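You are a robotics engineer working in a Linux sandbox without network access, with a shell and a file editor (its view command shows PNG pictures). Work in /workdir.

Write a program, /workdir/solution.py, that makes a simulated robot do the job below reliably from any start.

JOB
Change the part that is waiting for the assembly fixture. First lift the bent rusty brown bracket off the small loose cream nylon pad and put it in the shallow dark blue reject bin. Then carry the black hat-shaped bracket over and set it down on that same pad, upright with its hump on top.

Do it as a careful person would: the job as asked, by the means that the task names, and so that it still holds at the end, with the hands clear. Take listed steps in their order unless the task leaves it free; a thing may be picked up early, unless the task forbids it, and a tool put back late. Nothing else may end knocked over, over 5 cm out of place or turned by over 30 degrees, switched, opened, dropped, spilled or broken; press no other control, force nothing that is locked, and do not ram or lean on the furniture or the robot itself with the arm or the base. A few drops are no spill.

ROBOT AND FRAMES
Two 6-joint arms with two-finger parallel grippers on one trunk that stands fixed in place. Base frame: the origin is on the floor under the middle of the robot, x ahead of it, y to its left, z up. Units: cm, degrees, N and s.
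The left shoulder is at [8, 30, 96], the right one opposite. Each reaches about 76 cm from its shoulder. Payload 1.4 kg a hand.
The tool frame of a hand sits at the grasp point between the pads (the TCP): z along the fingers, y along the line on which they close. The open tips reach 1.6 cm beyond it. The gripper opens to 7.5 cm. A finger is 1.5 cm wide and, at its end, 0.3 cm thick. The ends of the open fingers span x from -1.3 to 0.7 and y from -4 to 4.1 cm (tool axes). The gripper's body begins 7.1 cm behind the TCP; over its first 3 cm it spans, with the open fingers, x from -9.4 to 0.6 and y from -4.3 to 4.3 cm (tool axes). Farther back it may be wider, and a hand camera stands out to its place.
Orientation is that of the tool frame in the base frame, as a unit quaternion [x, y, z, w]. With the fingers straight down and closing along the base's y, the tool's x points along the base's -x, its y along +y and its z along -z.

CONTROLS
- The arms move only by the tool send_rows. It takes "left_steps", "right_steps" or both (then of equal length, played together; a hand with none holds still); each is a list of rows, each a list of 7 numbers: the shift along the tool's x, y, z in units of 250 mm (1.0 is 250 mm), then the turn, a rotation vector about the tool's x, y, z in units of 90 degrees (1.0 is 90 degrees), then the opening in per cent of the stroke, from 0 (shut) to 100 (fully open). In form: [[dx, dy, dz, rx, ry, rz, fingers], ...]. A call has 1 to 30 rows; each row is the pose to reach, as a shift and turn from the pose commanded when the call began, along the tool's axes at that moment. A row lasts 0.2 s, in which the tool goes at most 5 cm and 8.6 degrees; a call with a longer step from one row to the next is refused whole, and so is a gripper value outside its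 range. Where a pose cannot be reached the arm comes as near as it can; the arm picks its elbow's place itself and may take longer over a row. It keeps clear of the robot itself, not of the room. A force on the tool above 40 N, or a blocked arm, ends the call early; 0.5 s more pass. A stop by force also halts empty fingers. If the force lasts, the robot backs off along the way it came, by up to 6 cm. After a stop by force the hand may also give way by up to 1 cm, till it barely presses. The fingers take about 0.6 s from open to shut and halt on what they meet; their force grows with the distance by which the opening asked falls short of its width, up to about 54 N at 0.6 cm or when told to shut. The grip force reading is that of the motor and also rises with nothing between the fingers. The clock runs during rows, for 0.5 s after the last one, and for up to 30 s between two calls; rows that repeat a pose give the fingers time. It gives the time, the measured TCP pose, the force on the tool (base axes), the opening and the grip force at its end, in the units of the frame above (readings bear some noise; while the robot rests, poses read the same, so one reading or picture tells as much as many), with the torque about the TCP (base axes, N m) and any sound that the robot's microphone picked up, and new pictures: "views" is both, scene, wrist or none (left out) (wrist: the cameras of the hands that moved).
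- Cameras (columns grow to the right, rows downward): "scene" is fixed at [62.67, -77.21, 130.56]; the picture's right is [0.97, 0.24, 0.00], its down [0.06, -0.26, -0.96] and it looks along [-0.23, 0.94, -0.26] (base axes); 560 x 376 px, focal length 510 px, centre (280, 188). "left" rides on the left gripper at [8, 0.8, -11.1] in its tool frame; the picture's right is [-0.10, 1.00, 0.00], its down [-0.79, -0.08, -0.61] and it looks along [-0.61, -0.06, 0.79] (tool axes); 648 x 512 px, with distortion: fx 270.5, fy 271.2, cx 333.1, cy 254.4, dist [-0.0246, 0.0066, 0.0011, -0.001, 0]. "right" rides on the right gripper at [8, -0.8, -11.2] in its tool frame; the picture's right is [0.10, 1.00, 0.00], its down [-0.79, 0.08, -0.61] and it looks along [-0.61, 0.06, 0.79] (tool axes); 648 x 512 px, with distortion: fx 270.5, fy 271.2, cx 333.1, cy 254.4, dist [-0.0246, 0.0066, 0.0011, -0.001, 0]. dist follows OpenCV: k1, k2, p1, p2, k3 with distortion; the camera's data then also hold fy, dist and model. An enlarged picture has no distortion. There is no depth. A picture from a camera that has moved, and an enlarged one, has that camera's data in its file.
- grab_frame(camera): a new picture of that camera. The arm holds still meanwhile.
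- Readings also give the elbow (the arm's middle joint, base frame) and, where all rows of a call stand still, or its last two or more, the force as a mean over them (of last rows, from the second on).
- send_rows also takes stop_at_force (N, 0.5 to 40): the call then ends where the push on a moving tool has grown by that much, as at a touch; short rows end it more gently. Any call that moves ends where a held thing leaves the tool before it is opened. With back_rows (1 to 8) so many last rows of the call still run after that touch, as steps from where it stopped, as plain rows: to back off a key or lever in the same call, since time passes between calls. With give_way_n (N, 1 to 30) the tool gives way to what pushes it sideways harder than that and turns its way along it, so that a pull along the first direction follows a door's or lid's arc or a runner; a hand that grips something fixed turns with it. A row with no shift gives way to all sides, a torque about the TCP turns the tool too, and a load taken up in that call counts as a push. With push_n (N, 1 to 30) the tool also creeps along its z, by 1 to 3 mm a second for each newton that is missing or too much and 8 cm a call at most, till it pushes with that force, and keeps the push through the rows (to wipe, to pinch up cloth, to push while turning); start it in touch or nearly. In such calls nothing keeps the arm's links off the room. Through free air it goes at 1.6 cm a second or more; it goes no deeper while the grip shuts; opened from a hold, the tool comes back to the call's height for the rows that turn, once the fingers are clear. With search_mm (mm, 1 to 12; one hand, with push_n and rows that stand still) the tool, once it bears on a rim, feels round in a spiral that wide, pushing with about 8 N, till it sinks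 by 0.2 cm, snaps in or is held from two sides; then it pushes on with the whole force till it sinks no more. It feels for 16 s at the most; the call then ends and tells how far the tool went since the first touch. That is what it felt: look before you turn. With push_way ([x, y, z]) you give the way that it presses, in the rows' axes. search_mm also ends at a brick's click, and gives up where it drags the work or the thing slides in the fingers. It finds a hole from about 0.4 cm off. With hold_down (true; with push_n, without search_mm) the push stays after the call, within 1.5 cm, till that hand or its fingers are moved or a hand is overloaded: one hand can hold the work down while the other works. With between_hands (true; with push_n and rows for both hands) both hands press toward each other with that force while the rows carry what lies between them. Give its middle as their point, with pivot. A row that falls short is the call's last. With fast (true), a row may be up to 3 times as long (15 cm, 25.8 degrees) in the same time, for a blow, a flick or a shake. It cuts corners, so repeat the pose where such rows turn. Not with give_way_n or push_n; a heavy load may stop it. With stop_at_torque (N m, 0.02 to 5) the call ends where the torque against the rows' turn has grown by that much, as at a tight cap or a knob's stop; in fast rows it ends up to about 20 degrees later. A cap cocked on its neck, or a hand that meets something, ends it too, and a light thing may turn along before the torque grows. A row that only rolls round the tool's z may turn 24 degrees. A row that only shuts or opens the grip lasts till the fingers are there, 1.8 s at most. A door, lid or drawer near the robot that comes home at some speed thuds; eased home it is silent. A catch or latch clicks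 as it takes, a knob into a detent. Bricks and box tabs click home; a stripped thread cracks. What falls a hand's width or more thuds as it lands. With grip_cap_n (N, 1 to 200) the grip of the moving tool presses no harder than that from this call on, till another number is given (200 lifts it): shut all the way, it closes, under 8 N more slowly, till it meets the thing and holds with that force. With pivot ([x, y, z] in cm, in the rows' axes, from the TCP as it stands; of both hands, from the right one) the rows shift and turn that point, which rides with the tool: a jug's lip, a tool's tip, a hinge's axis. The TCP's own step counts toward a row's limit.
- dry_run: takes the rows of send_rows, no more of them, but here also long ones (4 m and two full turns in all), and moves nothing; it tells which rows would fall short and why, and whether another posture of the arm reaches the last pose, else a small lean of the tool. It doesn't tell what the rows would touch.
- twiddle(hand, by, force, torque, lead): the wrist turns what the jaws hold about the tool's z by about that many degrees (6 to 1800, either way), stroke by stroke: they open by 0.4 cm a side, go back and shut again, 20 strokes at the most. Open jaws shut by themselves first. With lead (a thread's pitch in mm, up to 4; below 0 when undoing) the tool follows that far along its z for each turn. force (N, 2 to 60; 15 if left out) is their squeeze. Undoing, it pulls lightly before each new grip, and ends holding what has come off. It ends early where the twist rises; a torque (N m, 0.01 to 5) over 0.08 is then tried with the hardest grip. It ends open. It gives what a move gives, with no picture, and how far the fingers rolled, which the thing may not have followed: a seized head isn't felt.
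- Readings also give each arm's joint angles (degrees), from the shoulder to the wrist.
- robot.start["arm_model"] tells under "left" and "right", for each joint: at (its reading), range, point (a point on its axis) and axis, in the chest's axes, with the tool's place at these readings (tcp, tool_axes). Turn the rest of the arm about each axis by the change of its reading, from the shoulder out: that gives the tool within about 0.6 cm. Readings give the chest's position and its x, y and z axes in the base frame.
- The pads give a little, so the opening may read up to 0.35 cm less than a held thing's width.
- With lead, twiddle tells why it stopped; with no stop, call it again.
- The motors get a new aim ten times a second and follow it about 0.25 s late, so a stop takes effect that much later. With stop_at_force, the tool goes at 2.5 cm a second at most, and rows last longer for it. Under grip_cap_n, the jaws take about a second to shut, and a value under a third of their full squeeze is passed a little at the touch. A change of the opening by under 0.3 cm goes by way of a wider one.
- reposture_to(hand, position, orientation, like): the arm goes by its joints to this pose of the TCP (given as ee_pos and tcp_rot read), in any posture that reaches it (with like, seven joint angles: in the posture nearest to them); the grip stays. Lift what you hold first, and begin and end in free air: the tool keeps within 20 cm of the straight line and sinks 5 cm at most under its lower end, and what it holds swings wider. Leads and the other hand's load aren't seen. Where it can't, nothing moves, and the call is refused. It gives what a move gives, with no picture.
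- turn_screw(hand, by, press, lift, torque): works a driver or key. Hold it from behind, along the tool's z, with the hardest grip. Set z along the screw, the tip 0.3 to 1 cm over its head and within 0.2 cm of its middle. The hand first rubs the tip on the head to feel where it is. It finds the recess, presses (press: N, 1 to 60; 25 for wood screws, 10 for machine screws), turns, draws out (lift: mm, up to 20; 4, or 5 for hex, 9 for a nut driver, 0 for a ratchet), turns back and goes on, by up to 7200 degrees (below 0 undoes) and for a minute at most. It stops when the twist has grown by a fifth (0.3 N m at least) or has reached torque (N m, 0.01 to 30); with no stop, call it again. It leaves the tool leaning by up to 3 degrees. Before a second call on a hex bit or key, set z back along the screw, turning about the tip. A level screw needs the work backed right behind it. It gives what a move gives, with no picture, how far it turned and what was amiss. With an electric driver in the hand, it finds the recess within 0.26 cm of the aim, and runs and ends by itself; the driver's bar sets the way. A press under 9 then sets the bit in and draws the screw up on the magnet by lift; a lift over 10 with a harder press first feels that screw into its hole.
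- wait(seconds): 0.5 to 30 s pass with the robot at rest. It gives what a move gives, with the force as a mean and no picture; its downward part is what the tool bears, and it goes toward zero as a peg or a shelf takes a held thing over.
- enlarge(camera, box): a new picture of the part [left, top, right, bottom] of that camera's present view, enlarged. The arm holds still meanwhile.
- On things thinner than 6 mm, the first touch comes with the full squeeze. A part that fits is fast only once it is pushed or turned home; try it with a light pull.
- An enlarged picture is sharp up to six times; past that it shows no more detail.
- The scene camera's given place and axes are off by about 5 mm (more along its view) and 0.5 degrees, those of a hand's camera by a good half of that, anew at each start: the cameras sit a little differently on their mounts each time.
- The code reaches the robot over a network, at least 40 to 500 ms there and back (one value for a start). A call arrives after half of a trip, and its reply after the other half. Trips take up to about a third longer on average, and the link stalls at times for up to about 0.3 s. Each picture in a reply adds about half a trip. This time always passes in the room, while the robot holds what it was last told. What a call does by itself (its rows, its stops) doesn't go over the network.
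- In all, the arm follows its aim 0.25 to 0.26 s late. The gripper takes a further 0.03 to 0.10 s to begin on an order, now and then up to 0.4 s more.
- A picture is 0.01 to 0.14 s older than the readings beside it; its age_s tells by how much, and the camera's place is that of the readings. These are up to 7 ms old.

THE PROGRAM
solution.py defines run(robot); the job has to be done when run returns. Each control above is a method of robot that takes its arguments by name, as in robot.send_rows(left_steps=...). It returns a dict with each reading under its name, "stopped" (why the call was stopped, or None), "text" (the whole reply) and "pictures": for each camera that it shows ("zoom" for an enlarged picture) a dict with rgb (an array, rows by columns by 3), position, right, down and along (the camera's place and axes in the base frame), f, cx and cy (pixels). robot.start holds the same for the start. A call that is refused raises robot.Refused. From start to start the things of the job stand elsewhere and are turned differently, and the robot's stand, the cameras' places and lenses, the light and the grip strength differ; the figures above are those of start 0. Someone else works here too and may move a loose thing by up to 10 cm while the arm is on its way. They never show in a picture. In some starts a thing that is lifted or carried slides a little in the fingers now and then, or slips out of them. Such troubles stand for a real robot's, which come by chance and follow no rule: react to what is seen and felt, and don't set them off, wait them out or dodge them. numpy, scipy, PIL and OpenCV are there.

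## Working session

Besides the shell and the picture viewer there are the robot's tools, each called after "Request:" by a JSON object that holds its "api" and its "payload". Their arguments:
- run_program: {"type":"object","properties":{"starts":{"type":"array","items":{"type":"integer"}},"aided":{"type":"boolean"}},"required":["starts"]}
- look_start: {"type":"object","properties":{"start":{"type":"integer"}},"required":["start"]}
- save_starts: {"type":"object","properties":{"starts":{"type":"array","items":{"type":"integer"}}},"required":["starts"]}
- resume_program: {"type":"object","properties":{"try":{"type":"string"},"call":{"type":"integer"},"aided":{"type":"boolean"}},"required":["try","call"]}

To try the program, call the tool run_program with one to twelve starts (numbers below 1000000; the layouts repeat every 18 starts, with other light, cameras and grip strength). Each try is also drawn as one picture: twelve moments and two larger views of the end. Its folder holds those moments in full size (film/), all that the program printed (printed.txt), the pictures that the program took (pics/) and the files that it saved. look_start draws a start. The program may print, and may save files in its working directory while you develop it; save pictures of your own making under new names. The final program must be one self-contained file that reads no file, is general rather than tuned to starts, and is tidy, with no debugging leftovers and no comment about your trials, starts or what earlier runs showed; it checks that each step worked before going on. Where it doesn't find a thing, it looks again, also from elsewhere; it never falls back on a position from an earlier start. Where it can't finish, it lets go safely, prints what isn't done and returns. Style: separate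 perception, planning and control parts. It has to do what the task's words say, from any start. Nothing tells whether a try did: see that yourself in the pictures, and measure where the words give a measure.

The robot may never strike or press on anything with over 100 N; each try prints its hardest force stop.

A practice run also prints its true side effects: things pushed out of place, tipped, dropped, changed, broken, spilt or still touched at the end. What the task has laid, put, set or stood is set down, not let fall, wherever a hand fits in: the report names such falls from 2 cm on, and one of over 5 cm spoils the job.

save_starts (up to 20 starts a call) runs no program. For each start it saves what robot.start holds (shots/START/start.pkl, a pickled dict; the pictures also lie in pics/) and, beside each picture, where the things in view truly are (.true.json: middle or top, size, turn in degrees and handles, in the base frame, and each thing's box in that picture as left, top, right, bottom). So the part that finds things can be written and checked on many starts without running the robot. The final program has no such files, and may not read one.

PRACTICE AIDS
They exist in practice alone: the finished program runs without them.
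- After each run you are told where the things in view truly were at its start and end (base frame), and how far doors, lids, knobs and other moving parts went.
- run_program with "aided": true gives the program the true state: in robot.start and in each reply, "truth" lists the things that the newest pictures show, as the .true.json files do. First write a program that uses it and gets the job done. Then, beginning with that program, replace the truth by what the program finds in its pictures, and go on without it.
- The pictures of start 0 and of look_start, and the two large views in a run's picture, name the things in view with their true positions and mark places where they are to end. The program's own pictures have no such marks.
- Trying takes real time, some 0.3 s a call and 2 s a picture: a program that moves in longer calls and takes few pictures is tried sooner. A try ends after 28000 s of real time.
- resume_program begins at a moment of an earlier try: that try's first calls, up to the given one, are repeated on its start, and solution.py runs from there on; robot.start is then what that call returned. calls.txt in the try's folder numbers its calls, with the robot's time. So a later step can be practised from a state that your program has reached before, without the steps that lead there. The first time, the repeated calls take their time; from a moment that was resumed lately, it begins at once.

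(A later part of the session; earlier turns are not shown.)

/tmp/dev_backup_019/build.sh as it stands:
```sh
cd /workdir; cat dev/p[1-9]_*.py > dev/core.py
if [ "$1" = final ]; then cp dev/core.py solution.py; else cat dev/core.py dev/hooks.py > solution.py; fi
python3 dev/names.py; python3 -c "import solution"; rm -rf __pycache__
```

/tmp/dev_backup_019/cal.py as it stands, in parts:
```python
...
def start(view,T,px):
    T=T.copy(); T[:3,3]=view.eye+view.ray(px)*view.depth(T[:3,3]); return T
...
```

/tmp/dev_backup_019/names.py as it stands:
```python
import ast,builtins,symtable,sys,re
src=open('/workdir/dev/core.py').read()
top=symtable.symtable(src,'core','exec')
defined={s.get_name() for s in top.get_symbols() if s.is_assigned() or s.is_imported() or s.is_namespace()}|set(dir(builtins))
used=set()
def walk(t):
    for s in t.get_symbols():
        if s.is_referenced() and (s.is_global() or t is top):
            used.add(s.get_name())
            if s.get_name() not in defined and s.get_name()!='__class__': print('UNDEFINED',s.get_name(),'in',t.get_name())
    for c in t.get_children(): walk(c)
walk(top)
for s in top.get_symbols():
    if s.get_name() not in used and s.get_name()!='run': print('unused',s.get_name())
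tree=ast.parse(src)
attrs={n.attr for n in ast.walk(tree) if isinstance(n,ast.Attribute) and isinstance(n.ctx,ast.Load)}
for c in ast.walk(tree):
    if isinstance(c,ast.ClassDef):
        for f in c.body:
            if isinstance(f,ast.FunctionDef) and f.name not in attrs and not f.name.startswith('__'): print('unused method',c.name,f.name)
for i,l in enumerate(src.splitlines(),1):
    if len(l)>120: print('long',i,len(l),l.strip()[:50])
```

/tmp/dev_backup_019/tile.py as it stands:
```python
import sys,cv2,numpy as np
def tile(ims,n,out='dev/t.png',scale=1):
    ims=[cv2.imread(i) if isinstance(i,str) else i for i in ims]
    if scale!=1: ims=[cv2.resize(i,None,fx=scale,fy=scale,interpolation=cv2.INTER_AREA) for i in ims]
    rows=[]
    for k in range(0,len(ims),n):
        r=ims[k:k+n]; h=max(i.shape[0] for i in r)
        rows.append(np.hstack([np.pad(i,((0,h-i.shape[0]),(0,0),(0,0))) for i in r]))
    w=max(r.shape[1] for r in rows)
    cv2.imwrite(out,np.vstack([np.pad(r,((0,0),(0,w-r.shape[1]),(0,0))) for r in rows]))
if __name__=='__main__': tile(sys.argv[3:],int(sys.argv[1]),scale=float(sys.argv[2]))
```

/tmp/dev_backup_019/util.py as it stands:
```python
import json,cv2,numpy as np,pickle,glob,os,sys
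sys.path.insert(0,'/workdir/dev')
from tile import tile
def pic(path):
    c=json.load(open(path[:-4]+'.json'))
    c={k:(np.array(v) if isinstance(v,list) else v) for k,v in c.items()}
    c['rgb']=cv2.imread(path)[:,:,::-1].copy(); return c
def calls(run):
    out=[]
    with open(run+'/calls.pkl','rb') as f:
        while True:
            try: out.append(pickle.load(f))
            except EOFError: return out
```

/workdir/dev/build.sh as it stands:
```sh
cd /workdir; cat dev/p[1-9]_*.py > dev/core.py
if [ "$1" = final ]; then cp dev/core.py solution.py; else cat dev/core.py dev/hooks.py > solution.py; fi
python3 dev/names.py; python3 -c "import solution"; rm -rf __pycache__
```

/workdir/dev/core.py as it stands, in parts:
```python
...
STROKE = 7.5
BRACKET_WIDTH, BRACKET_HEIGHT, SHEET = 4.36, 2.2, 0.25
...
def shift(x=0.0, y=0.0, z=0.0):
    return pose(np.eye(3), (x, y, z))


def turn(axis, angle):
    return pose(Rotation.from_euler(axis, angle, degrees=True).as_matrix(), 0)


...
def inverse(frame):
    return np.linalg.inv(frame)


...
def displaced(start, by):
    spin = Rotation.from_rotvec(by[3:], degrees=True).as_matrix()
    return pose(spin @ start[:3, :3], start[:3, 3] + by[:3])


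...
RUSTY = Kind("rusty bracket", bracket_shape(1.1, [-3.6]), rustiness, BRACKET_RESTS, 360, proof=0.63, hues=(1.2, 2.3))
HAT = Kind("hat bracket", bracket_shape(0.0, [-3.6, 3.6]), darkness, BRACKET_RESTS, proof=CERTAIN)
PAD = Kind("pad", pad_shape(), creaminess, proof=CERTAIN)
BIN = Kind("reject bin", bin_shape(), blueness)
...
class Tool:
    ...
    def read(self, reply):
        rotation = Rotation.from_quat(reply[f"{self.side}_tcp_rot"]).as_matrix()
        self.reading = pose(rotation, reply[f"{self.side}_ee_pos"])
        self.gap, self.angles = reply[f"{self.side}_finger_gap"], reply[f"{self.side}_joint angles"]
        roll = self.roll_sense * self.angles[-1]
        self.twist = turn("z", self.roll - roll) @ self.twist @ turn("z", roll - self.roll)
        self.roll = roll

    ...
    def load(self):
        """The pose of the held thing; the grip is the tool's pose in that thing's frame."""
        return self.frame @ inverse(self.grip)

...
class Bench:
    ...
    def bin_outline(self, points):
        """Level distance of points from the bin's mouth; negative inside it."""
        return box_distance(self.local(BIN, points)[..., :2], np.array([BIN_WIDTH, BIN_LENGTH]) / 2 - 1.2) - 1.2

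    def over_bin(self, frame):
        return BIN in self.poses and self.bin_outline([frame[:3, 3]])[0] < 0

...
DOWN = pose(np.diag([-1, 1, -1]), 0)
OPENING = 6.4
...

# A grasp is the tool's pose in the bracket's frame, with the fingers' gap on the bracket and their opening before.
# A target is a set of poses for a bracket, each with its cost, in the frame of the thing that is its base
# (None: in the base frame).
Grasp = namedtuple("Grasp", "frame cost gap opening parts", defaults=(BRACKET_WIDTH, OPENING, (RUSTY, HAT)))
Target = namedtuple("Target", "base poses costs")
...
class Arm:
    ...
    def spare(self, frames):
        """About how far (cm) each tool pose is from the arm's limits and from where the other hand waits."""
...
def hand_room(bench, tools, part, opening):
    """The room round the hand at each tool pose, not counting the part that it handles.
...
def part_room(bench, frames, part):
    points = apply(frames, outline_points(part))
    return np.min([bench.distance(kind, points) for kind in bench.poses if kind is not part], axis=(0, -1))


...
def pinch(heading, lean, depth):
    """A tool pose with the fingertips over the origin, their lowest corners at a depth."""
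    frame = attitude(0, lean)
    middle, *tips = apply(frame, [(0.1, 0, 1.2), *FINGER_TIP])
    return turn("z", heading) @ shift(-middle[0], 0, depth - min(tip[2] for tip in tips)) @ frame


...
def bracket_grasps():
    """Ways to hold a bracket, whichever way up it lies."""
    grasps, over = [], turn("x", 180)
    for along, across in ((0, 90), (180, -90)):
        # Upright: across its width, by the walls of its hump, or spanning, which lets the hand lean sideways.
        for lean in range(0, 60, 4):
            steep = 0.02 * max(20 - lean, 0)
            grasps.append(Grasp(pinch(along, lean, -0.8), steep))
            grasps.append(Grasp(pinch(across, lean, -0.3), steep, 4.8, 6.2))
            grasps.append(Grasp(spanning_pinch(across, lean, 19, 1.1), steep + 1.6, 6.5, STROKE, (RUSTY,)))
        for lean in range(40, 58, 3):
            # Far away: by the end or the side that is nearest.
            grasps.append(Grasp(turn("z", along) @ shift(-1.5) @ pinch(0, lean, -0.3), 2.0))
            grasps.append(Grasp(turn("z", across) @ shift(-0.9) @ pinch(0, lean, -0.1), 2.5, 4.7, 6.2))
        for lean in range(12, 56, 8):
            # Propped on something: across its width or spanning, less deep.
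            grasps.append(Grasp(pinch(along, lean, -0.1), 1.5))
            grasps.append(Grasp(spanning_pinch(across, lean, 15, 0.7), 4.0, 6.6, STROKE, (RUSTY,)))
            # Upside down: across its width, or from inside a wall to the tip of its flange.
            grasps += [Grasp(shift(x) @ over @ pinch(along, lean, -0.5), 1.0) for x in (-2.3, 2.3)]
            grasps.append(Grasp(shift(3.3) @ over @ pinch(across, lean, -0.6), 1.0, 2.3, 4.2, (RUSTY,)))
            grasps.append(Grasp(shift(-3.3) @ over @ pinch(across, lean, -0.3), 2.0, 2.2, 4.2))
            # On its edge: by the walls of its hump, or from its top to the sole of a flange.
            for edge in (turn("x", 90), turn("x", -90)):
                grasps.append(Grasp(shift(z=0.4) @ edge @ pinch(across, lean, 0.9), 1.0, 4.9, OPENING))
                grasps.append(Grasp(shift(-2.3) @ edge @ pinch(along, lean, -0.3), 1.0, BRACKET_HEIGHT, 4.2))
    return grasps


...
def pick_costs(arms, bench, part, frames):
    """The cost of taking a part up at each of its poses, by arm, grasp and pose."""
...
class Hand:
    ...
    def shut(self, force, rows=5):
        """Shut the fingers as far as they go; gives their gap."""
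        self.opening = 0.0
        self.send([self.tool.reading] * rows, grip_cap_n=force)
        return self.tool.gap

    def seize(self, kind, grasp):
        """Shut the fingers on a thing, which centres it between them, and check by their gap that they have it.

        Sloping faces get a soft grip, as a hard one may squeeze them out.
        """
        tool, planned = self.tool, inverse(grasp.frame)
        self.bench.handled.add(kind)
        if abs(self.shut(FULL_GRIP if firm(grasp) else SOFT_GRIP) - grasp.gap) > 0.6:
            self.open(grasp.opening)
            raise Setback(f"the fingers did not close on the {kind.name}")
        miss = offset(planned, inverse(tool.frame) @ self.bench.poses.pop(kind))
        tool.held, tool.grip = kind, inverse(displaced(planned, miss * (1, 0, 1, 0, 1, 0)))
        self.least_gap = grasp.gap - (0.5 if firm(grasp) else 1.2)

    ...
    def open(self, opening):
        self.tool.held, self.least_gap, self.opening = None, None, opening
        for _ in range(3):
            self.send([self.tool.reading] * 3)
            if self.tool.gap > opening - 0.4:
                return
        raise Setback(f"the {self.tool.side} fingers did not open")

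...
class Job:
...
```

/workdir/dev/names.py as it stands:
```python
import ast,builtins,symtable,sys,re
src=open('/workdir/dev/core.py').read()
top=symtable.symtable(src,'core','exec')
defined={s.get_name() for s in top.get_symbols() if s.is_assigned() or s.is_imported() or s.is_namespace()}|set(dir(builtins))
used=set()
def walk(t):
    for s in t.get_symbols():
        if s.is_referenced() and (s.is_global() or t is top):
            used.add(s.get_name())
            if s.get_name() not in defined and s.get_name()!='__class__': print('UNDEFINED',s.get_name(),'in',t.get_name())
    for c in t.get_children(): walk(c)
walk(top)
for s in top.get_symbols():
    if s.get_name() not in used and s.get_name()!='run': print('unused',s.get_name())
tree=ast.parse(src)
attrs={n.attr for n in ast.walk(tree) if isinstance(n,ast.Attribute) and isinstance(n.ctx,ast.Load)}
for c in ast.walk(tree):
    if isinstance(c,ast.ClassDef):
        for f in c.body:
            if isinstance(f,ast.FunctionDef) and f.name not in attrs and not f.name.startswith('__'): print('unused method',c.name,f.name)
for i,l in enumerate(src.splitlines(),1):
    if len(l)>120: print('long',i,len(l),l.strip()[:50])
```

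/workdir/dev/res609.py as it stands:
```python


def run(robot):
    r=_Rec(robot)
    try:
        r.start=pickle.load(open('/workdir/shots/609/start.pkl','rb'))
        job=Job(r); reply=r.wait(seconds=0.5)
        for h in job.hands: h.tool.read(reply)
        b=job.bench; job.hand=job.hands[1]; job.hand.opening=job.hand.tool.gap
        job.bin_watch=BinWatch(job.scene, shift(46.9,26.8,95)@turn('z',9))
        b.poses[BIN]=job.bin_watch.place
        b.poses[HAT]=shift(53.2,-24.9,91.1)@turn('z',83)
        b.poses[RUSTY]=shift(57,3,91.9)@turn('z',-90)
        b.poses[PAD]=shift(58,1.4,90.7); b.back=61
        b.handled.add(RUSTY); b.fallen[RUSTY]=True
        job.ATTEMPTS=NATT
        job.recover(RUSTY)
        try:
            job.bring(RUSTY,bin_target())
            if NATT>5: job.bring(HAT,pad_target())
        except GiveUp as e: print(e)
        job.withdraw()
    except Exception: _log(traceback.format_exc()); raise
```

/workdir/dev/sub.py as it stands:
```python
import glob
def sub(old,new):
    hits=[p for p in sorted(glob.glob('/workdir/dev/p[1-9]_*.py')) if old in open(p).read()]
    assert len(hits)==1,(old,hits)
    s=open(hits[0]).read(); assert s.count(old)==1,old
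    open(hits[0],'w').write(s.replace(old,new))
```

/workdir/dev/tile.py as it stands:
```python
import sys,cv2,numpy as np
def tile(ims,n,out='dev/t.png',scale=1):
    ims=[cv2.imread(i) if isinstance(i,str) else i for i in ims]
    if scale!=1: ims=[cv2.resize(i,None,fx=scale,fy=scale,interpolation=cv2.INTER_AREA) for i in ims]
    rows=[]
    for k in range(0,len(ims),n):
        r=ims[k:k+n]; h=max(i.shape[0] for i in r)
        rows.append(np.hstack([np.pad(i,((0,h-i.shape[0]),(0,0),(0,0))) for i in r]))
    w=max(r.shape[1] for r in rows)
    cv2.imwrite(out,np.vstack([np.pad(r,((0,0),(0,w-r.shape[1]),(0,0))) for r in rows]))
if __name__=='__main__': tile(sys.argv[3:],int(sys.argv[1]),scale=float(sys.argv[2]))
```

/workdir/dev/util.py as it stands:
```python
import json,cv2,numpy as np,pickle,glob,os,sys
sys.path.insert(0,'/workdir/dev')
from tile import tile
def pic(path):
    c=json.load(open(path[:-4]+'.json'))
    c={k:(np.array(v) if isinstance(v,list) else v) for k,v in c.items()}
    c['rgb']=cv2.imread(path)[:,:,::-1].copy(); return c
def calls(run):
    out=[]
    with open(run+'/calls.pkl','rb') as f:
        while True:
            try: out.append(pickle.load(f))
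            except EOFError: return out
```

Request:
{"api": "run_program", "payload": {"starts": [627,614,632,618,619,620,622,623,624,625,626,629]}}

```text
start 627: the program ran to its end; ended at 245 s after 131 calls; force stops 0; side effects: none; picture: runs/056_start627/film.png
truly, at the start (base frame, cm): bent rusty bracket middle [58.0, 1.6, 91.9], turned -90.0 degrees; blue reject bin middle [46.9, 26.8, 95.0], turned -171.0 degrees; black hat bracket middle [53.2, -24.9, 91.1], turned 83.0 degrees; spare nylon rest pad middle [58.0, 1.4, 90.7], turned -90.0 degrees
truly, at the end (base frame, cm): bent rusty bracket middle [49.1, 22.7, 91.5], turned -62.0 degrees; blue reject bin middle [46.9, 26.8, 95.0], turned -171.0 degrees; black hat bracket middle [58.5, 1.0, 92.5], turned 36.0 degrees; spare nylon rest pad middle [57.9, 1.0, 90.7], turned -90.0 degrees
truly, parts that move: front left clamp arm turns from 0 (shut) to 115 (open) degrees: 115 at the start, 115 to 115 on the way, 115 at the end; fixture clamp switch turns from 0 (shut) to 90 (open) degrees: 0 at the start, 0 to 0 on the way, 0 at the end; main switch turns from 0 (shut) to 90 (open) degrees: 90 at the start, 90 to 90 on the way, 90 at the end; front right clamp arm turns from 0 (shut) to 115 (open) degrees: 115 at the start, 115 to 115 on the way, 115 at the end; far clamp switch turns from 0 (shut) to 90 (open) degrees: 90 at the start, 90 to 90 on the way, 90 at the end
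Done: the rusty bracket is in the reject bin and the hat bracket stands on the pad.

start 614: the program ran to its end; ended at 208 s after 115 calls; force stops 0; side effects: none; picture: runs/056_start614/film.png
truly, at the start (base frame, cm): bent rusty bracket middle [63.0, -13.3, 91.9], turned -90.0 degrees; blue reject bin middle [52.7, 15.2, 95.0], turned -11.0 degrees; black hat bracket middle [50.6, -19.0, 91.1], turned 58.0 degrees; spare nylon rest pad middle [63.0, -13.5, 90.7], turned -90.0 degrees
truly, at the end (base frame, cm): bent rusty bracket middle [50.3, 7.8, 91.5], turned -104.0 degrees; blue reject bin middle [52.7, 15.2, 95.0], turned -11.0 degrees; black hat bracket middle [63.0, -13.3, 92.5], turned 38.0 degrees; spare nylon rest pad middle [62.9, -13.6, 90.7], turned -90.0 degrees
truly, parts that move: front left clamp arm turns from 0 (shut) to 115 (open) degrees: 115 at the start, 115 to 115 on the way, 115 at the end; fixture clamp switch turns from 0 (shut) to 90 (open) degrees: 0 at the start, 0 to 0 on the way, 0 at the end
Done: the rusty bracket is in the reject bin and the hat bracket stands on the pad.

start 632: the program ran to its end; ended at 260 s after 155 calls; force stops 0; side effects: none; picture: runs/056_start632/film.png
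truly, at the start (base frame, cm): bent rusty bracket middle [63.0, -13.3, 91.9], turned -90.0 degrees; blue reject bin middle [52.7, 15.2, 95.0], turned -11.0 degrees; black hat bracket middle [50.6, -19.0, 91.1], turned 58.0 degrees; spare nylon rest pad middle [63.0, -13.5, 90.7], turned -90.0 degrees
truly, at the end (base frame, cm): bent rusty bracket middle [53.4, 11.0, 91.5], turned -84.0 degrees; blue reject bin middle [52.7, 15.4, 95.0], turned -11.0 degrees; black hat bracket middle [63.4, -13.6, 92.5], turned 34.0 degrees; spare nylon rest pad middle [63.5, -13.7, 90.7], turned -92.0 degrees
truly, parts that move: front left clamp arm turns from 0 (shut) to 115 (open) degrees: 115 at the start, 115 to 115 on the way, 115 at the end
Looking again: the rusty bracket has slipped.
Done: the rusty bracket is in the reject bin and the hat bracket stands on the pad.

start 618: the program ran to its end; ended at 201 s after 119 calls; force stops 0; side effects: none; picture: runs/056_start618/film.png
truly, at the start (base frame, cm): bent rusty bracket middle [53.0, -6.1, 91.9], turned -90.0 degrees; blue reject bin middle [43.3, 26.5, 95.0], turned -13.0 degrees; black hat bracket middle [41.7, -25.2, 91.1], turned -55.0 degrees; spare nylon rest pad middle [53.0, -6.3, 90.7], turned -90.0 degrees
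truly, at the end (base frame, cm): bent rusty bracket middle [43.3, 21.9, 91.5], turned -85.0 degrees; blue reject bin middle [43.3, 26.5, 95.0], turned -13.0 degrees; black hat bracket middle [52.7, -6.2, 92.5], turned -35.0 degrees; spare nylon rest pad middle [52.9, -6.3, 90.7], turned -90.0 degrees; fixture clamp switch middle [63.3, -44.0, 98.8], turned to 0.0 degrees (shut 0.0, open 90.0)
truly, parts that move: fixture clamp switch turns from 0 (shut) to 90 (open) degrees: 0 at the start, 0 to 0 on the way, 0 at the end; main switch turns from 0 (shut) to 90 (open) degrees: 90 at the start, 90 to 90 on the way, 90 at the end; front right clamp arm turns from 0 (shut) to 115 (open) degrees: 115 at the start, 115 to 115 on the way, 115 at the end; gun test button slides from 0 (shut) to 4 (open) mm: -0 at the start, -0 to -0 on the way, -0 at the end; far clamp switch turns from 0 (shut) to 90 (open) degrees: 90 at the start, 90 to 90 on the way, 90 at the end
Done: the rusty bracket is in the reject bin and the hat bracket stands on the pad.

start 619: the program ran to its end; ended at 269 s after 165 calls; force stops 0; side effects: none; picture: runs/056_start619/film.png
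truly, at the start (base frame, cm): bent rusty bracket middle [58.0, -9.5, 91.9], turned -90.0 degrees; blue reject bin middle [51.8, 15.2, 95.0], turned -132.0 degrees; black hat bracket middle [50.6, -31.3, 91.1], turned -157.0 degrees; spare nylon rest pad middle [58.0, -9.7, 90.7], turned -90.0 degrees; fixture clamp switch middle [68.3, -49.0, 98.8], turned to 0.0 degrees (shut 0.0, open 90.0)
truly, at the end (base frame, cm): bent rusty bracket middle [55.0, 11.4, 91.5], turned -41.0 degrees; blue reject bin middle [51.8, 15.2, 95.0], turned -131.0 degrees; black hat bracket middle [58.3, -9.6, 92.5], turned -127.0 degrees; spare nylon rest pad middle [57.9, -9.9, 90.7], turned -90.0 degrees
truly, parts that move: fixture clamp switch turns from 0 (shut) to 90 (open) degrees: 0 at the start, 0 to 0 on the way, 0 at the end; gun test button slides from 0 (shut) to 4 (open) mm: -0 at the start, -0 to -0 on the way, -0 at the end; main switch turns from 0 (shut) to 90 (open) degrees: 90 at the start, 90 to 90 on the way, 90 at the end; far clamp switch turns from 0 (shut) to 90 (open) degrees: 90 at the start, 90 to 90 on the way, 90 at the end; front left clamp arm turns from 0 (shut) to 115 (open) degrees: 115 at the start, 115 to 115 on the way, 115 at the end; reset button slides from 0 (shut) to 4 (open) mm: -0 at the start, -0 to -0 on the way, -0 at the end; front right clamp arm turns from 0 (shut) to 115 (open) degrees: 115 at the start, 115 to 115 on the way, 115 at the end
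Looking again: the rusty bracket has slipped.
Done: the rusty bracket is in the reject bin and the hat bracket stands on the pad.

start 620: the program ran to its end; ended at 205 s after 126 calls; force stops 0; side effects: none; picture: runs/056_start620/film.png
truly, at the start (base frame, cm): bent rusty bracket middle [58.0, -0.3, 91.9], turned -90.0 degrees; blue reject bin middle [49.6, 22.6, 95.0], turned -1.0 degrees; black hat bracket middle [50.5, -17.8, 91.1], turned 125.0 degrees; spare nylon rest pad middle [58.0, -0.5, 90.7], turned -90.0 degrees
truly, at the end (base frame, cm): bent rusty bracket middle [48.7, 18.2, 91.5], turned -90.0 degrees; blue reject bin middle [49.6, 22.6, 95.0], turned -1.0 degrees; black hat bracket middle [58.2, -0.7, 92.5], turned -131.0 degrees; spare nylon rest pad middle [57.9, -0.7, 90.7], turned -90.0 degrees
truly, parts that move: fixture clamp switch turns from 0 (shut) to 90 (open) degrees: 0 at the start, 0 to 0 on the way, 0 at the end; main switch turns from 0 (shut) to 90 (open) degrees: 90 at the start, 90 to 90 on the way, 90 at the end; gun test button slides from 0 (shut) to 4 (open) mm: -0 at the start, -0 to -0 on the way, -0 at the end
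Done: the rusty bracket is in the reject bin and the hat bracket stands on the pad.

start 622: the program ran to its end; ended at 241 s after 126 calls; force stops 0; side effects: none; picture: runs/056_start622/film.png
truly, at the start (base frame, cm): bent rusty bracket middle [53.0, 9.4, 91.9], turned -90.0 degrees; blue reject bin middle [45.8, 34.4, 95.0], turned -7.0 degrees; black hat bracket middle [41.1, -3.8, 91.1], turned -79.0 degrees; spare nylon rest pad middle [53.0, 9.2, 90.7], turned -90.0 degrees
truly, at the end (base frame, cm): bent rusty bracket middle [46.9, 39.0, 91.5], turned -115.0 degrees; blue reject bin middle [45.8, 34.4, 95.0], turned -7.0 degrees; black hat bracket middle [52.9, 9.4, 92.5], turned 33.0 degrees; spare nylon rest pad middle [53.0, 9.3, 90.7], turned -90.0 degrees
truly, parts that move: front left clamp arm turns from 0 (shut) to 115 (open) degrees: 115 at the start, 115 to 115 on the way, 115 at the end; fixture clamp switch turns from 0 (shut) to 90 (open) degrees: 0 at the start, 0 to 0 on the way, 0 at the end
Done: the rusty bracket is in the reject bin and the hat bracket stands on the pad.

start 623: the program ran to its end; ended at 250 s after 154 calls; force stops 0; side effects: none; picture: runs/056_start623/film.png
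truly, at the start (base frame, cm): bent rusty bracket middle [58.0, 0.3, 91.9], turned -90.0 degrees; blue reject bin middle [46.7, 33.6, 95.0], turned 3.0 degrees; black hat bracket middle [48.3, -14.0, 91.1], turned -62.0 degrees; spare nylon rest pad middle [58.0, 0.1, 90.7], turned -90.0 degrees
truly, at the end (base frame, cm): bent rusty bracket middle [47.2, 29.3, 91.5], turned -68.0 degrees; blue reject bin middle [46.7, 33.6, 95.0], turned 3.0 degrees; black hat bracket middle [58.6, 0.2, 92.5], turned 30.0 degrees; spare nylon rest pad middle [58.0, 0.3, 90.7], turned -88.0 degrees
truly, parts that move: fixture clamp switch turns from 0 (shut) to 90 (open) degrees: 0 at the start, 0 to 0 on the way, 0 at the end
Looking again: the rusty bracket has slipped.
Done: the rusty bracket is in the reject bin and the hat bracket stands on the pad.

start 624: the program ran to its end; ended at 290 s after 161 calls; force stops 0; side effects: none; picture: runs/056_start624/film.png
truly, at the start (base frame, cm): bent rusty bracket middle [53.0, -21.1, 91.9], turned -90.0 degrees; blue reject bin middle [46.7, 8.5, 95.0], turned 8.0 degrees; black hat bracket middle [42.3, -43.7, 91.1], turned -27.0 degrees; spare nylon rest pad middle [53.0, -21.3, 90.7], turned -90.0 degrees; fixture clamp switch middle [63.3, -49.0, 98.8], turned to 0.0 degrees (shut 0.0, open 90.0)
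truly, at the end (base frame, cm): bent rusty bracket middle [47.5, 12.9, 91.5], turned 80.0 degrees; blue reject bin middle [46.7, 8.5, 95.0], turned 8.0 degrees; black hat bracket middle [53.3, -21.3, 92.5], turned -28.0 degrees; spare nylon rest pad middle [52.8, -21.6, 90.7], turned -90.0 degrees; fixture clamp switch middle [63.3, -49.0, 98.8], turned to 0.0 degrees (shut 0.0, open 90.0)
truly, parts that move: fixture clamp switch turns from 0 (shut) to 90 (open) degrees: 0 at the start, 0 to 0 on the way, 0 at the end; front right clamp arm turns from 0 (shut) to 115 (open) degrees: 115 at the start, 115 to 115 on the way, 115 at the end; gun test button slides from 0 (shut) to 4 (open) mm: -0 at the start, -0 to -0 on the way, -0 at the end; reset button slides from 0 (shut) to 4 (open) mm: -0 at the start, -0 to -0 on the way, -0 at the end; main switch turns from 0 (shut) to 90 (open) degrees: 90 at the start, 90 to 90 on the way, 90 at the end; far clamp switch turns from 0 (shut) to 90 (open) degrees: 90 at the start, 90 to 90 on the way, 90 at the end; air valve lever turns from 0 (shut) to 90 (open) degrees: 90 at the start, 90 to 90 on the way, 90 at the end; emergency stop button slides from 0 (shut) to 8 (open) mm: 0 at the start, 0 to 0 on the way, 0 at the end
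Looking again: the rusty bracket has slipped.
Done: the rusty bracket is in the reject bin and the hat bracket stands on the pad.

start 625: the program ran to its end; ended at 135 s after 66 calls; force stops 0; side effects: none; picture: runs/056_start625/film.png
truly, at the start (base frame, cm): bent rusty bracket middle [63.0, -7.7, 91.9], turned -90.0 degrees; blue reject bin middle [52.9, 30.2, 95.0], turned 16.0 degrees; black hat bracket middle [52.2, -9.5, 91.1], turned -53.0 degrees; spare nylon rest pad middle [63.0, -7.9, 90.7], turned -90.0 degrees
truly, at the end (base frame, cm): bent rusty bracket middle [59.8, 8.5, 91.1], turned -21.0 degrees; blue reject bin middle [52.9, 30.2, 95.0], turned 16.0 degrees; black hat bracket middle [52.2, -9.5, 91.1], turned -53.0 degrees; spare nylon rest pad middle [63.0, -8.1, 90.7], turned -90.0 degrees
Looking again: the rusty bracket is not where it was.
Not done: the rusty bracket is not in the reject bin and the hat bracket is not on the pad (the hands cannot get the rusty bracket to its place).

start 626: the program ran to its end; ended at 268 s after 165 calls; force stops 0; side effects: none; picture: runs/056_start626/film.png
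truly, at the start (base frame, cm): bent rusty bracket middle [53.0, 5.0, 91.9], turned -90.0 degrees; blue reject bin middle [46.8, 42.8, 95.0], turned -169.0 degrees; black hat bracket middle [42.7, -10.8, 91.1], turned 177.0 degrees; spare nylon rest pad middle [53.0, 4.8, 90.7], turned -90.0 degrees; fixture clamp switch middle [63.3, -49.0, 98.8], turned to 0.0 degrees (shut 0.0, open 90.0)
truly, at the end (base frame, cm): bent rusty bracket middle [45.4, 44.2, 91.5], turned -97.0 degrees; blue reject bin middle [46.8, 42.8, 95.0], turned -169.0 degrees; black hat bracket middle [52.9, 4.9, 92.5], turned 156.0 degrees; spare nylon rest pad middle [52.9, 4.9, 90.7], turned -90.0 degrees; fixture clamp switch middle [63.3, -49.0, 98.8], turned to 0.0 degrees (shut 0.0, open 90.0)
truly, parts that move: fixture clamp switch turns from 0 (shut) to 90 (open) degrees: 0 at the start, 0 to 0 on the way, 0 at the end; front left clamp arm turns from 0 (shut) to 115 (open) degrees: 115 at the start, 115 to 115 on the way, 115 at the end
Looking again: the hat bracket has slipped.
Looking again: the hat bracket has slipped.
Done: the rusty bracket is in the reject bin and the hat bracket stands on the pad.

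start 629: the program ran to its end; ended at 308 s after 174 calls; force stops 0; side effects: none; picture: runs/056_start629/film.png
truly, at the start (base frame, cm): bent rusty bracket middle [68.0, -16.6, 91.9], turned -90.0 degrees; blue reject bin middle [57.8, 16.2, 95.0], turned 178.0 degrees; black hat bracket middle [59.8, -30.9, 91.1], turned 113.0 degrees; spare nylon rest pad middle [68.0, -16.8, 90.7], turned -90.0 degrees
truly, at the end (base frame, cm): bent rusty bracket middle [60.1, 11.9, 91.5], turned -74.0 degrees; blue reject bin middle [57.8, 16.2, 95.0], turned 178.0 degrees; black hat bracket middle [68.3, -16.7, 92.5], turned -155.0 degrees; spare nylon rest pad middle [67.9, -17.3, 90.7], turned -90.0 degrees
truly, parts that move: fixture clamp switch turns from 0 (shut) to 90 (open) degrees: 0 at the start, 0 to 0 on the way, 0 at the end; gun test button slides from 0 (shut) to 4 (open) mm: -0 at the start, -0 to -0 on the way, -0 at the end; main switch turns from 0 (shut) to 90 (open) degrees: 90 at the start, 90 to 90 on the way, 90 at the end; front right clamp arm turns from 0 (shut) to 115 (open) degrees: 115 at the start, 115 to 115 on the way, 115 at the end; far clamp switch turns from 0 (shut) to 90 (open) degrees: 90 at the start, 90 to 90 on the way, 90 at the end
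Looking again: the fingers did not close on the rusty bracket.
Done: the rusty bracket is in the reject bin and the hat bracket stands on the pad.
```

```bash
cd /workdir && grep -v "  mv \|fingers\|align" runs/056_start625/log.txt | cut -c1-140 | tail -24; python3 - <<'E'
import cv2,glob,numpy as np
fs=sorted(glob.glob('/workdir/runs/056_start625/pics/*.png'))
fs=[f for f in fs if 'left' in f or 'right' in f][-1:]+fs[-2:]
cv2.imwrite('/workdir/dev/t.png',np.hstack([cv2.resize(cv2.imread(f),(480,380)) for f in fs]))
E
```

```text
[22 52s]    follow s0.89 v1.00 d[-0.  0.  0.]
[23 52s]    track rusty bracket [63.  -7.3 91.9] y-91 t8 s0.83 v0.97 e0.66 d[-0.2  0.2 -0. ] [ 3.  1. -1.]
[23 52s] GRASP rusty bracket right [62.5 -8.6 92.6] h0 r8 l40 op7.5 c1.6 sp2.4 rm2.5
[27 59s]    track rusty bracket [63.3 -7.8 92. ] y-90 t11 s0.88 v0.86 e0.69 d[ 0.1 -0.3  0.1] [-0. -0. -0.]
[32 67s]    track rusty bracket [63.  -7.4 92. ] y-90 t11 s0.81 v0.88 e0.73 d[-0.2  0.1  0.1] [-0.  0. -0.]
[35 73s]    hold [-0.13 -0.04  0.06] [ 1. -0. -0.] s0.88 gap 6.54 tip [ 0.57 -0.19 -1.1 ]
[36 73s]    follow s0.89 v1.00 d[-0.  0.  0.]
[36 73s] GOAL None [52.7  1.1 92.5] h60 r10 l40 [52.2  2.3 91.9] y-30 t10 c5.6 sp2.7 rm3.1
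[36 73s] GOAL None [52.7  1.1 92.5] h60 r10 l40 [52.2  2.3 91.9] y-30 t10 c5.6 sp2.7 rm3.1
[38 78s]    follow s0.89 v1.00 d[-0.  0.  0.]
[39 78s]    hold [ 0.03 -0.01 -0.04] [0. 0. 0.] s0.91 gap 6.54 tip [ 0.56 -0.13 -1.11]
[39 78s] GOAL None [52.7  1.2 92.4] h61 r10 l40 [52.2  2.3 91.9] y-30 t10 c4.3 sp3.1 rm3.1
[42 84s]    hold [-0.01 -0.    0.03] [-0. -0. -0.] s0.90 gap 6.54 tip [ 0.56 -0.16 -1.1 ]
[47 92s] TOUCH True above 0.28 leeway 2.5 load [52.2  2.6 92.1] y-30 t10
[50 96s]    track rusty bracket [51.7  2.7 91.3] y-29 t0 s0.90 v1.00 e0.68 d[-0.5  0.1  0.1] [0. 0. 1.]
[51 96s]    follow s0.89 v1.00 d[-0.  0.  0.]
[53 106s] GRASP rusty bracket left [51.4  2.9 92.1] h-29 r0 l24 op6.4 c0.0 sp2.4 rm2.2
[56 114s]    follow s0.88 v0.97 d[0. 0. 0.]
[57 114s]    track rusty bracket [51.9 -2.6 93.8] y-34 t18 s0.14 v1.01 e0.12 d[ 0.2 -5.3  2.6] [-17.   5.  -6.]
[57 114s] SETBACK the rusty bracket is not where it was
[59 119s]    follow s0.88 v1.00 d[0. 0. 0.]
[64 125s]    identify rusty bracket [60.3  8.7 91.3] y-20 t0 s0.92 v1.00 e0.82 
[65 125s]    follow s0.89 v1.00 d[-0.  0.  0.]
[66 135s] END
```

View /workdir/dev/t.png

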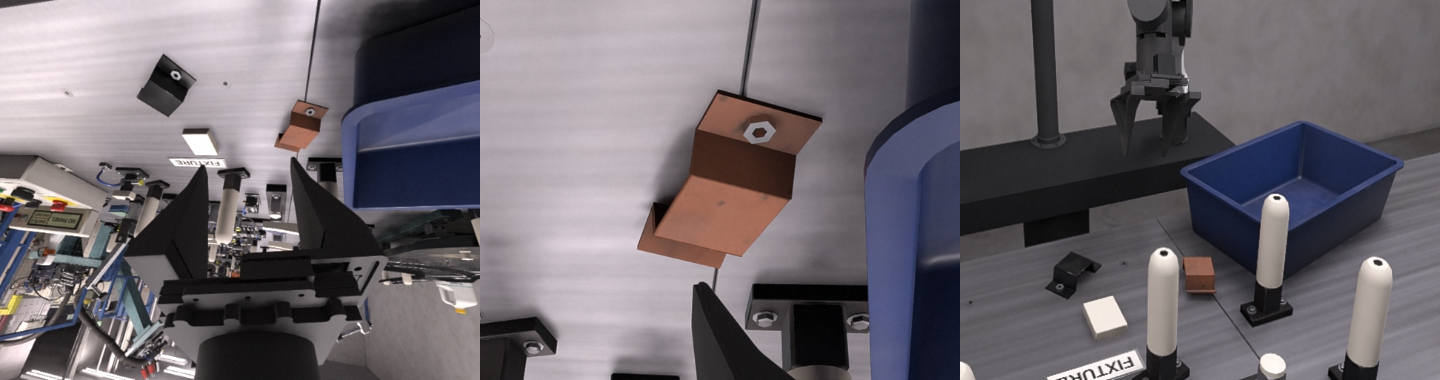

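```bash
cd /workdir && cat > dev/layouts.py <<'E'
# layout: pad x, y; bin x, y, turn; hat x, y, turn
L=[(53,-6.3,43.3,26.5,-13,41.7,-25.2,-55),(58,-9.7,51.8,15.2,-132,50.6,-31.3,-157),(58,-.5,49.6,22.6,-1,50.5,-17.8,125),(63,-4.6,50.3,35.3,1,64.7,-27.5,0),
(53,9.2,45.8,34.4,-7,41.1,-3.8,-79),(58,.1,46.7,33.6,3,48.3,-14,-62),(53,-21.3,46.7,8.5,8,42.3,-43.7,-27),(63,-7.9,52.9,30.2,16,52.2,-9.5,-53),(53,4.8,46.8,42.8,11,42.7,-10.8,177),
(58,1.4,46.9,26.8,9,53.2,-24.9,83),(53,-7.4,43.4,24.4,8,36.3,-19.8,-14),(68,-16.8,57.8,16.2,178,59.8,-30.9,113),(58,14.6,48.7,49.7,-25,54.2,-9.8,64),(58,12.9,48.9,42.3,-18,58.1,2.2,-10),
(63,-13.5,52.7,15.2,-11,50.6,-19,58),(68,-17.1,60.6,13.2,-9,58.2,-23.9,-89),(58,-5.2,49.2,24,167,51,-32.8,-68),(53,-7.5,47.5,17,7,41.9,-16.5,-96)]
E
cat > dev/t48.py <<'E'
from util import *
import core as S
from core import *
from layouts import L
from multiprocessing import Pool
class R: pass
r=R(); r.start=pickle.load(open('shots/609/start.pkl','rb'))
BASE=list(S.GRASPS)
def skewed(sk): return [Grasp(turn('z',s)@pinch(h,lean,-0.8 if h%180==0 else -0.3),5,BRACKET_WIDTH if h%180==0 else 4.8,STROKE) for h in (0,180,90,-90) for s in (sk,-sk) for lean in range(12,58,6)]
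SETS=[BASE,skewed(13),skewed(25),skewed(35)]
def one(i):
    px,py,bx,by,bt,hx,hy,ht=L[i]; rng=np.random.default_rng(i); job=Job(r); b=job.bench; out=[]
    for mode in ('hat','pad','stop'):
        n=0
        while n<25:
            b.poses={BIN:shift(bx,by,95)@turn('z',bt),PAD:shift(px,py,90.7),HAT:shift(hx,hy,91.1)@turn('z',ht)}; b.back=px+3
            a=rng.uniform(0,6.3); d=rng.uniform(4,10)*np.array([np.cos(a),np.sin(a)]); part=HAT if mode=='hat' else RUSTY
            x,y,t={'hat':(hx,hy,ht),'pad':(px,py,-90),'stop':(px-9,py+rng.uniform(-12,10),rng.uniform(0,360))}[mode]
            P=shift(x+d[0],y+d[1],91.1)@turn('z',t+rng.uniform(-15,15))
            if not px-19<P[0,3]<px+5 or b.over_bin(P) or part_room(b,P,part)<.5: continue
            n+=1; b.poses[part]=P; k=4
            for j,G in enumerate(SETS):
                S.GRASPS=G
                if np.isfinite(pick_costs(job.arms,b,part,P[None])).any(): k=j; break
            out.append((i,mode,k,P[0,3],P[1,3],b.bin_outline([P[:3,3]])[0]))
    return out
if __name__=='__main__':
    with Pool(2) as p: O=sum(p.map(one,range(18)),[])
    for m in ('hat','pad','stop'): print(m,np.bincount([o[2] for o in O if o[1]==m],minlength=5))
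    print([(o[0],o[1],round(o[3]),round(o[4]),round(o[5])) for o in O if o[2]==4])
    job=Job(r); b=job.bench; px,py,bx,by,bt,hx,hy,ht=L[7]
    b.poses={BIN:shift(bx,by,95)@turn('z',bt),PAD:shift(px,py,90.7),HAT:shift(hx,hy,91.1)@turn('z',ht)}; b.back=px+3; P=b.poses[RUSTY]=shift(59.8,8.5,91.1)@turn('z',-21)
    for G in SETS:
        S.GRASPS=G; t=pick_costs(job.arms,b,RUSTY,P[None])[...,0]; a,g=np.unravel_index(t.argmin(),t.shape); T=P@G[g].frame
        print(t.min().round(1),a,Rotation.from_matrix((T@DOWN)[:3,:3]).as_euler('ZXY',degrees=True).round(),job.arms[a].spare(T).round(1),hand_room(b,T,RUSTY,G[g].opening).round(1))
E
time python3 dev/t48.py
```

```text
hat [450   0   0   0   0]
pad [435   2   4   2   7]
stop [448   0   0   1   1]
[(14, 'pad', 67, -5, 7), (14, 'pad', 67, -5, 7), (14, 'pad', 68, -5, 8), (14, 'pad', 65, -5, 6), (14, 'stop', 62, -6, 4), (15, 'pad', 72, -8, 6), (15, 'pad', 72, -8, 5), (15, 'pad', 73, -9, 7)]
inf 0 [-21.   0.   0.] -12.3 -2.5
14.9 1 [ 56.  -0. -48.] -0.3 0.8
12.6 1 [ 44.   0. -48.] 0.6 0.9
13.0 1 [ 34.   0. -54.] 3.2 0.4
real	1m18.682s
user	2m27.376s
sys	0m0.312s
```

```bash
cd /workdir && python3 - <<'E'
import sys; sys.path.insert(0,'dev')
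from sub import sub
sub('''# A grasp is the tool's pose in the bracket's frame, with the fingers' gap on the bracket and their opening before.
''','''# A grasp is the tool's pose in the bracket's frame, with the fingers' gap on the bracket and their opening before.
# Its skew is the angle by which the bracket turns as the fingers shut.
''')
sub('''Grasp = namedtuple("Grasp", "frame cost gap opening parts", defaults=(BRACKET_WIDTH, OPENING, (RUSTY, HAT)))''',
'''Grasp = namedtuple("Grasp", "frame cost gap opening parts skew", defaults=(BRACKET_WIDTH, OPENING, (RUSTY, HAT), 0))''')
sub('''        for lean in range(12, 56, 8):
''','''        for lean, skew in product(range(36, 58, 6), (-18, 18)):
            # Hemmed in: askew, across its width or by the walls of its hump.
            grasps.append(Grasp(pinch(along + skew, lean, -0.8), 7.0, opening=7.0, skew=skew))
            grasps.append(Grasp(pinch(across + skew, lean, -0.3), 7.0, 4.8, 7.0, skew=skew))
        for lean in range(12, 56, 8):
''')
sub('''        tool, planned = self.tool, inverse(grasp.frame)
''','''        tool, planned = self.tool, inverse(grasp.frame)
        squared = planned @ turn("z", grasp.skew)
''')
sub("inverse(displaced(planned, miss * (1, 0, 1, 0, 1, 0)))","inverse(displaced(squared, miss * (1, 0, 1, 0, 1, 0)))")
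s=open('dev/res609.py').read()
s=s.replace('shots/609','shots/625').replace("shift(46.9,26.8,95)@turn('z',9)","shift(52.9,30.2,95)@turn('z',16)").replace("shift(53.2,-24.9,91.1)@turn('z',83)","shift(52.2,-9.5,91.1)@turn('z',-53)")
s=s.replace("shift(57,3,91.9)@turn('z',-90)","shift(51.7,2.7,91.1)@turn('z',-29)").replace("shift(58,1.4,90.7); b.back=61","shift(63,-7.7,90.7); b.back=66").replace("job.hands[1]","job.hands[0]")
open('dev/res625.py','w').write(s)
E
sh dev/build.sh; awk 'length>120' dev/core.py; (echo "NATT=5"; cat dev/res625.py) >> solution.py
```

```text
(no output)
```

Request:
{"api": "save_starts", "payload": {"starts": [625]}}

```text
shots/625: start.pkl, pics/000_scene.true.json, pics/000_right.true.json, pics/000_left.true.json
```

Request:
{"api": "resume_program", "payload": {"try": "runs/056_start625", "call": 58}}

```text
start 625: the program ran to its end; ended at 372 s after 121 calls; force stops 0; side effects: none; picture: runs/058_start625/film.png
truly, at the start (base frame, cm): bent rusty bracket middle [63.0, -7.7, 91.9], turned -90.0 degrees; blue reject bin middle [52.9, 30.2, 95.0], turned 16.0 degrees; black hat bracket middle [52.2, -9.5, 91.1], turned -53.0 degrees; spare nylon rest pad middle [63.0, -7.9, 90.7], turned -90.0 degrees
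truly, at the end (base frame, cm): bent rusty bracket middle [54.5, 26.4, 91.5], turned -56.0 degrees; blue reject bin middle [52.9, 30.2, 95.0], turned 16.0 degrees; black hat bracket middle [51.7, -9.5, 91.1], turned -49.0 degrees; spare nylon rest pad middle [63.0, -8.1, 90.7], turned -90.0 degrees
truly, parts that move: front left clamp arm turns from 0 (shut) to 115 (open) degrees: 115 at the start, 115 to 115 on the way, 115 at the end
Looking again: the fingers did not get round the rusty bracket.
```

```bash
cd /workdir && grep -v "  mv \|follow\|fingers\|GOAL\|align" $(ls -d runs/*_start625 | tail -1)/log.txt | cut -c1-140 | head -24
```

```text
[2 120s]    track reject bin [53.4 30.5 95.1] y16 t0 s0.89 v1.00 e0.87 d[0.5 0.3 0.1] [-0. -0. -0.]
[8 127s]    identify rusty bracket [58.9 18.9 91.1] y-164 t177 s0.56 v0.94 e0.43 
[9 127s]    identify rusty bracket [60.6  8.4 91.1] y-20 t0 s0.91 v0.84 e0.82 
[11 152s] GRASP rusty bracket right [60.1  7.7 92.4] h52 r0 l48 op7.0 c7.0 sp-0.5 rm0.9
[16 162s]    track rusty bracket [59.2  8.6 91.3] y-20 t3 s0.73 v1.01 e0.71 d[-1.4  0.2  0.1] [ 2.  2. -0.]
[16 162s] GRASP rusty bracket right [60.   6.7 92.5] h70 r0 l52 op6.2 c2.5 sp-0.3 rm0.6
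[20 172s]    track rusty bracket [60.7  8.  91.3] y-21 t1 s0.84 v0.99 e0.77 d[ 0.1 -0.4  0.1] [ 0. -1. -1.]
[28 185s]    track rusty bracket [60.5  8.6 91. ] y-20 t0 s0.77 v1.01 e0.76 d[-0.1  0.3 -0.1] [0. 0. 1.]
[33 192s]    track rusty bracket [60.4  8.5 91. ] y-20 t0 s0.75 v1.00 e0.74 d[-0.1  0.2 -0.1] [-0.  0.  0.]
[38 199s]    track rusty bracket [60.5  8.4 91.1] y-20 t0 s0.75 v0.99 e0.75 d[-0.1  0.1 -0.1] [0. 0. 0.]
[46 216s]    identify rusty bracket [60.8  8.4 91.4] y-21 t0 s0.65 v0.91 e0.67 
[47 216s] GRASP rusty bracket right [60.1  6.7 92.5] h69 r0 l52 op6.2 c2.5 sp-0.3 rm0.6
[51 240s]    track rusty bracket [60.7  7.9 91.5] y-22 t1 s0.78 v1.00 e0.73 d[-0.  -0.5  0.3] [-0. -0. -0.]
[51 240s] GRASP rusty bracket right [60.4  7.6 92.3] h69 r0 l52 op6.2 c0.0 sp-0.0 rm0.5
[54 247s]    track rusty bracket [60.6  8.7 91. ] y-21 t0 s0.85 v1.00 e0.78 d[-0.2  0.3 -0.1] [ 0. -0.  0.]
[60 256s]    track rusty bracket [60.7  8.4 91.3] y-19 t0 s0.82 v0.97 e0.78 d[-0.1  0.   0.1] [0. 0. 2.]
[64 264s]    hold [-0.13 -0.06  0.06] [-3.  0. -0.] s0.90 gap 5.0 tip [-0.05 -0.04 -0.45]
[68 268s]    hold [-0.02  0.02  0.03] [-0.  0. -0.] s0.92 gap 5.0 tip [-0.04 -0.08 -0.45]
[70 271s]    hold [-0.02  0.    0.02] [0. 0. 0.] s0.88 gap 5.0 tip [-0.04 -0.1  -0.45]
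[78 284s] TOUCH True above -0.22 leeway 2.5 load [52.2  2.5 91.4] y-30 t10
[81 288s]    track rusty bracket [51.9  2.5 91.1] y-28 t1 s0.87 v0.99 e0.80 d[-0.3  0.  -0. ] [-1.  0.  1.]
[84 300s] GRASP rusty bracket left [51.6  2.7 92.1] h-28 r0 l24 op6.4 c0.0 sp2.1 rm2.1
[88 308s]    track rusty bracket [51.1  2.3 91.1] y-27 t0 s0.98 v1.00 e0.95 d[-0.8 -0.2 -0.1] [ 0. -0.  2.]
[88 308s] GRASP rusty bracket left [51.6  2.7 92.1] h-28 r0 l24 op6.4 c0.0 sp2.6 rm2.1
```

```bash
cd /workdir && sh dev/build.sh && echo "GRASPS=[g._replace(cost=-4 if g.gap>4.5 else -2.8) if g.skew else g for g in GRASPS]" >> solution.py
```

```text
(no output)
```

Request:
{"api": "run_program", "payload": {"starts": [605,602,612,613]}}

```text
start 605: the program ran to its end; ended at 194 s after 122 calls; force stops 0; side effects: none; picture: runs/059_start605/film.png
truly, at the start (base frame, cm): bent rusty bracket middle [58.0, 0.3, 91.9], turned -90.0 degrees; blue reject bin middle [46.7, 33.6, 95.0], turned 3.0 degrees; black hat bracket middle [48.3, -14.0, 91.1], turned -62.0 degrees; spare nylon rest pad middle [58.0, 0.1, 90.7], turned -90.0 degrees
truly, at the end (base frame, cm): bent rusty bracket middle [48.3, 29.4, 91.5], turned -68.0 degrees; blue reject bin middle [46.7, 33.6, 95.0], turned 3.0 degrees; black hat bracket middle [58.2, 0.1, 92.5], turned -51.0 degrees; spare nylon rest pad middle [58.0, 0.1, 90.7], turned -96.0 degrees
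truly, parts that move: front left clamp arm turns from 0 (shut) to 115 (open) degrees: 115 at the start, 115 to 115 on the way, 115 at the end; fixture clamp switch turns from 0 (shut) to 90 (open) degrees: 0 at the start, 0 to 0 on the way, 0 at the end
Done: the rusty bracket is in the reject bin and the hat bracket stands on the pad.

start 602: the program ran to its end; ended at 716 s after 507 calls; force stops 0; side effects: none; picture: runs/059_start602/film.png
truly, at the start (base frame, cm): bent rusty bracket middle [58.0, -0.3, 91.9], turned -90.0 degrees; blue reject bin middle [49.6, 22.6, 95.0], turned -1.0 degrees; black hat bracket middle [50.5, -17.8, 91.1], turned 125.0 degrees; spare nylon rest pad middle [58.0, -0.5, 90.7], turned -90.0 degrees
truly, at the end (base frame, cm): bent rusty bracket middle [49.9, 18.5, 91.5], turned -90.0 degrees; blue reject bin middle [49.6, 22.6, 95.0], turned -1.0 degrees; black hat bracket middle [51.6, -20.4, 91.1], turned 61.0 degrees; spare nylon rest pad middle [65.6, -6.4, 90.7], turned -91.0 degrees
truly, parts that move: fixture clamp switch turns from 0 (shut) to 90 (open) degrees: 0 at the start, 0 to 0 on the way, 0 at the end; main switch turns from 0 (shut) to 90 (open) degrees: 90 at the start, 90 to 90 on the way, 90 at the end; far clamp switch turns from 0 (shut) to 90 (open) degrees: 90 at the start, 90 to 90 on the way, 90 at the end; gun test button slides from 0 (shut) to 4 (open) mm: -0 at the start, -0 to -0 on the way, -0 at the end; front right clamp arm turns from 0 (shut) to 115 (open) degrees: 115 at the start, 115 to 115 on the way, 115 at the end
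Not done: the hat bracket is not on the pad (the hands cannot get the hat bracket to its place).

start 612: the program ran to its end; ended at 278 s after 162 calls; force stops 0; side effects: none; picture: runs/059_start612/film.png
truly, at the start (base frame, cm): bent rusty bracket middle [58.0, 14.8, 91.9], turned -90.0 degrees; blue reject bin middle [48.7, 49.7, 95.0], turned -25.0 degrees; black hat bracket middle [54.2, -9.8, 91.1], turned 64.0 degrees; spare nylon rest pad middle [58.0, 14.6, 90.7], turned -90.0 degrees
truly, at the end (base frame, cm): bent rusty bracket middle [51.4, 53.3, 91.5], turned 66.0 degrees; blue reject bin middle [48.7, 49.7, 95.0], turned -25.0 degrees; black hat bracket middle [57.9, 14.5, 92.5], turned 134.0 degrees; spare nylon rest pad middle [58.0, 14.6, 90.7], turned -99.0 degrees
truly, parts that move: front right clamp arm turns from 0 (shut) to 115 (open) degrees: 115 at the start, 115 to 115 on the way, 115 at the end; main switch turns from 0 (shut) to 90 (open) degrees: 90 at the start, 90 to 90 on the way, 90 at the end; front left clamp arm turns from 0 (shut) to 115 (open) degrees: 115 at the start, 115 to 115 on the way, 115 at the end
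Done: the rusty bracket is in the reject bin and the hat bracket stands on the pad.

start 613: the program ran to its end; ended at 262 s after 155 calls; force stops 0; side effects: rest pad was pushed out of place; picture: runs/059_start613/film.png
truly, at the start (base frame, cm): bent rusty bracket middle [58.0, 13.1, 91.9], turned -90.0 degrees; blue reject bin middle [48.9, 42.3, 95.0], turned -18.0 degrees; black hat bracket middle [58.1, 2.2, 91.1], turned -10.0 degrees; spare nylon rest pad middle [58.0, 12.9, 90.7], turned -90.0 degrees; fixture clamp switch middle [68.3, -44.0, 98.8], turned to 0.0 degrees (shut 0.0, open 90.0)
truly, at the end (base frame, cm): bent rusty bracket middle [49.1, 46.8, 91.5], turned 90.0 degrees; blue reject bin middle [48.9, 42.3, 95.0], turned -18.0 degrees; black hat bracket middle [57.5, 14.2, 92.5], turned 14.0 degrees; spare nylon rest pad middle [57.3, 14.5, 90.7], turned -44.0 degrees
truly, parts that move: fixture clamp switch turns from 0 (shut) to 90 (open) degrees: 0 at the start, 0 to 0 on the way, 0 at the end; front left clamp arm turns from 0 (shut) to 115 (open) degrees: 115 at the start, 115 to 115 on the way, 115 at the end
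Looking again: the rusty bracket has slipped.
Looking again: the rusty bracket has slipped.
Looking again: the pad does not show where it was.
Done: the rusty bracket is in the reject bin and the hat bracket stands on the pad.
```

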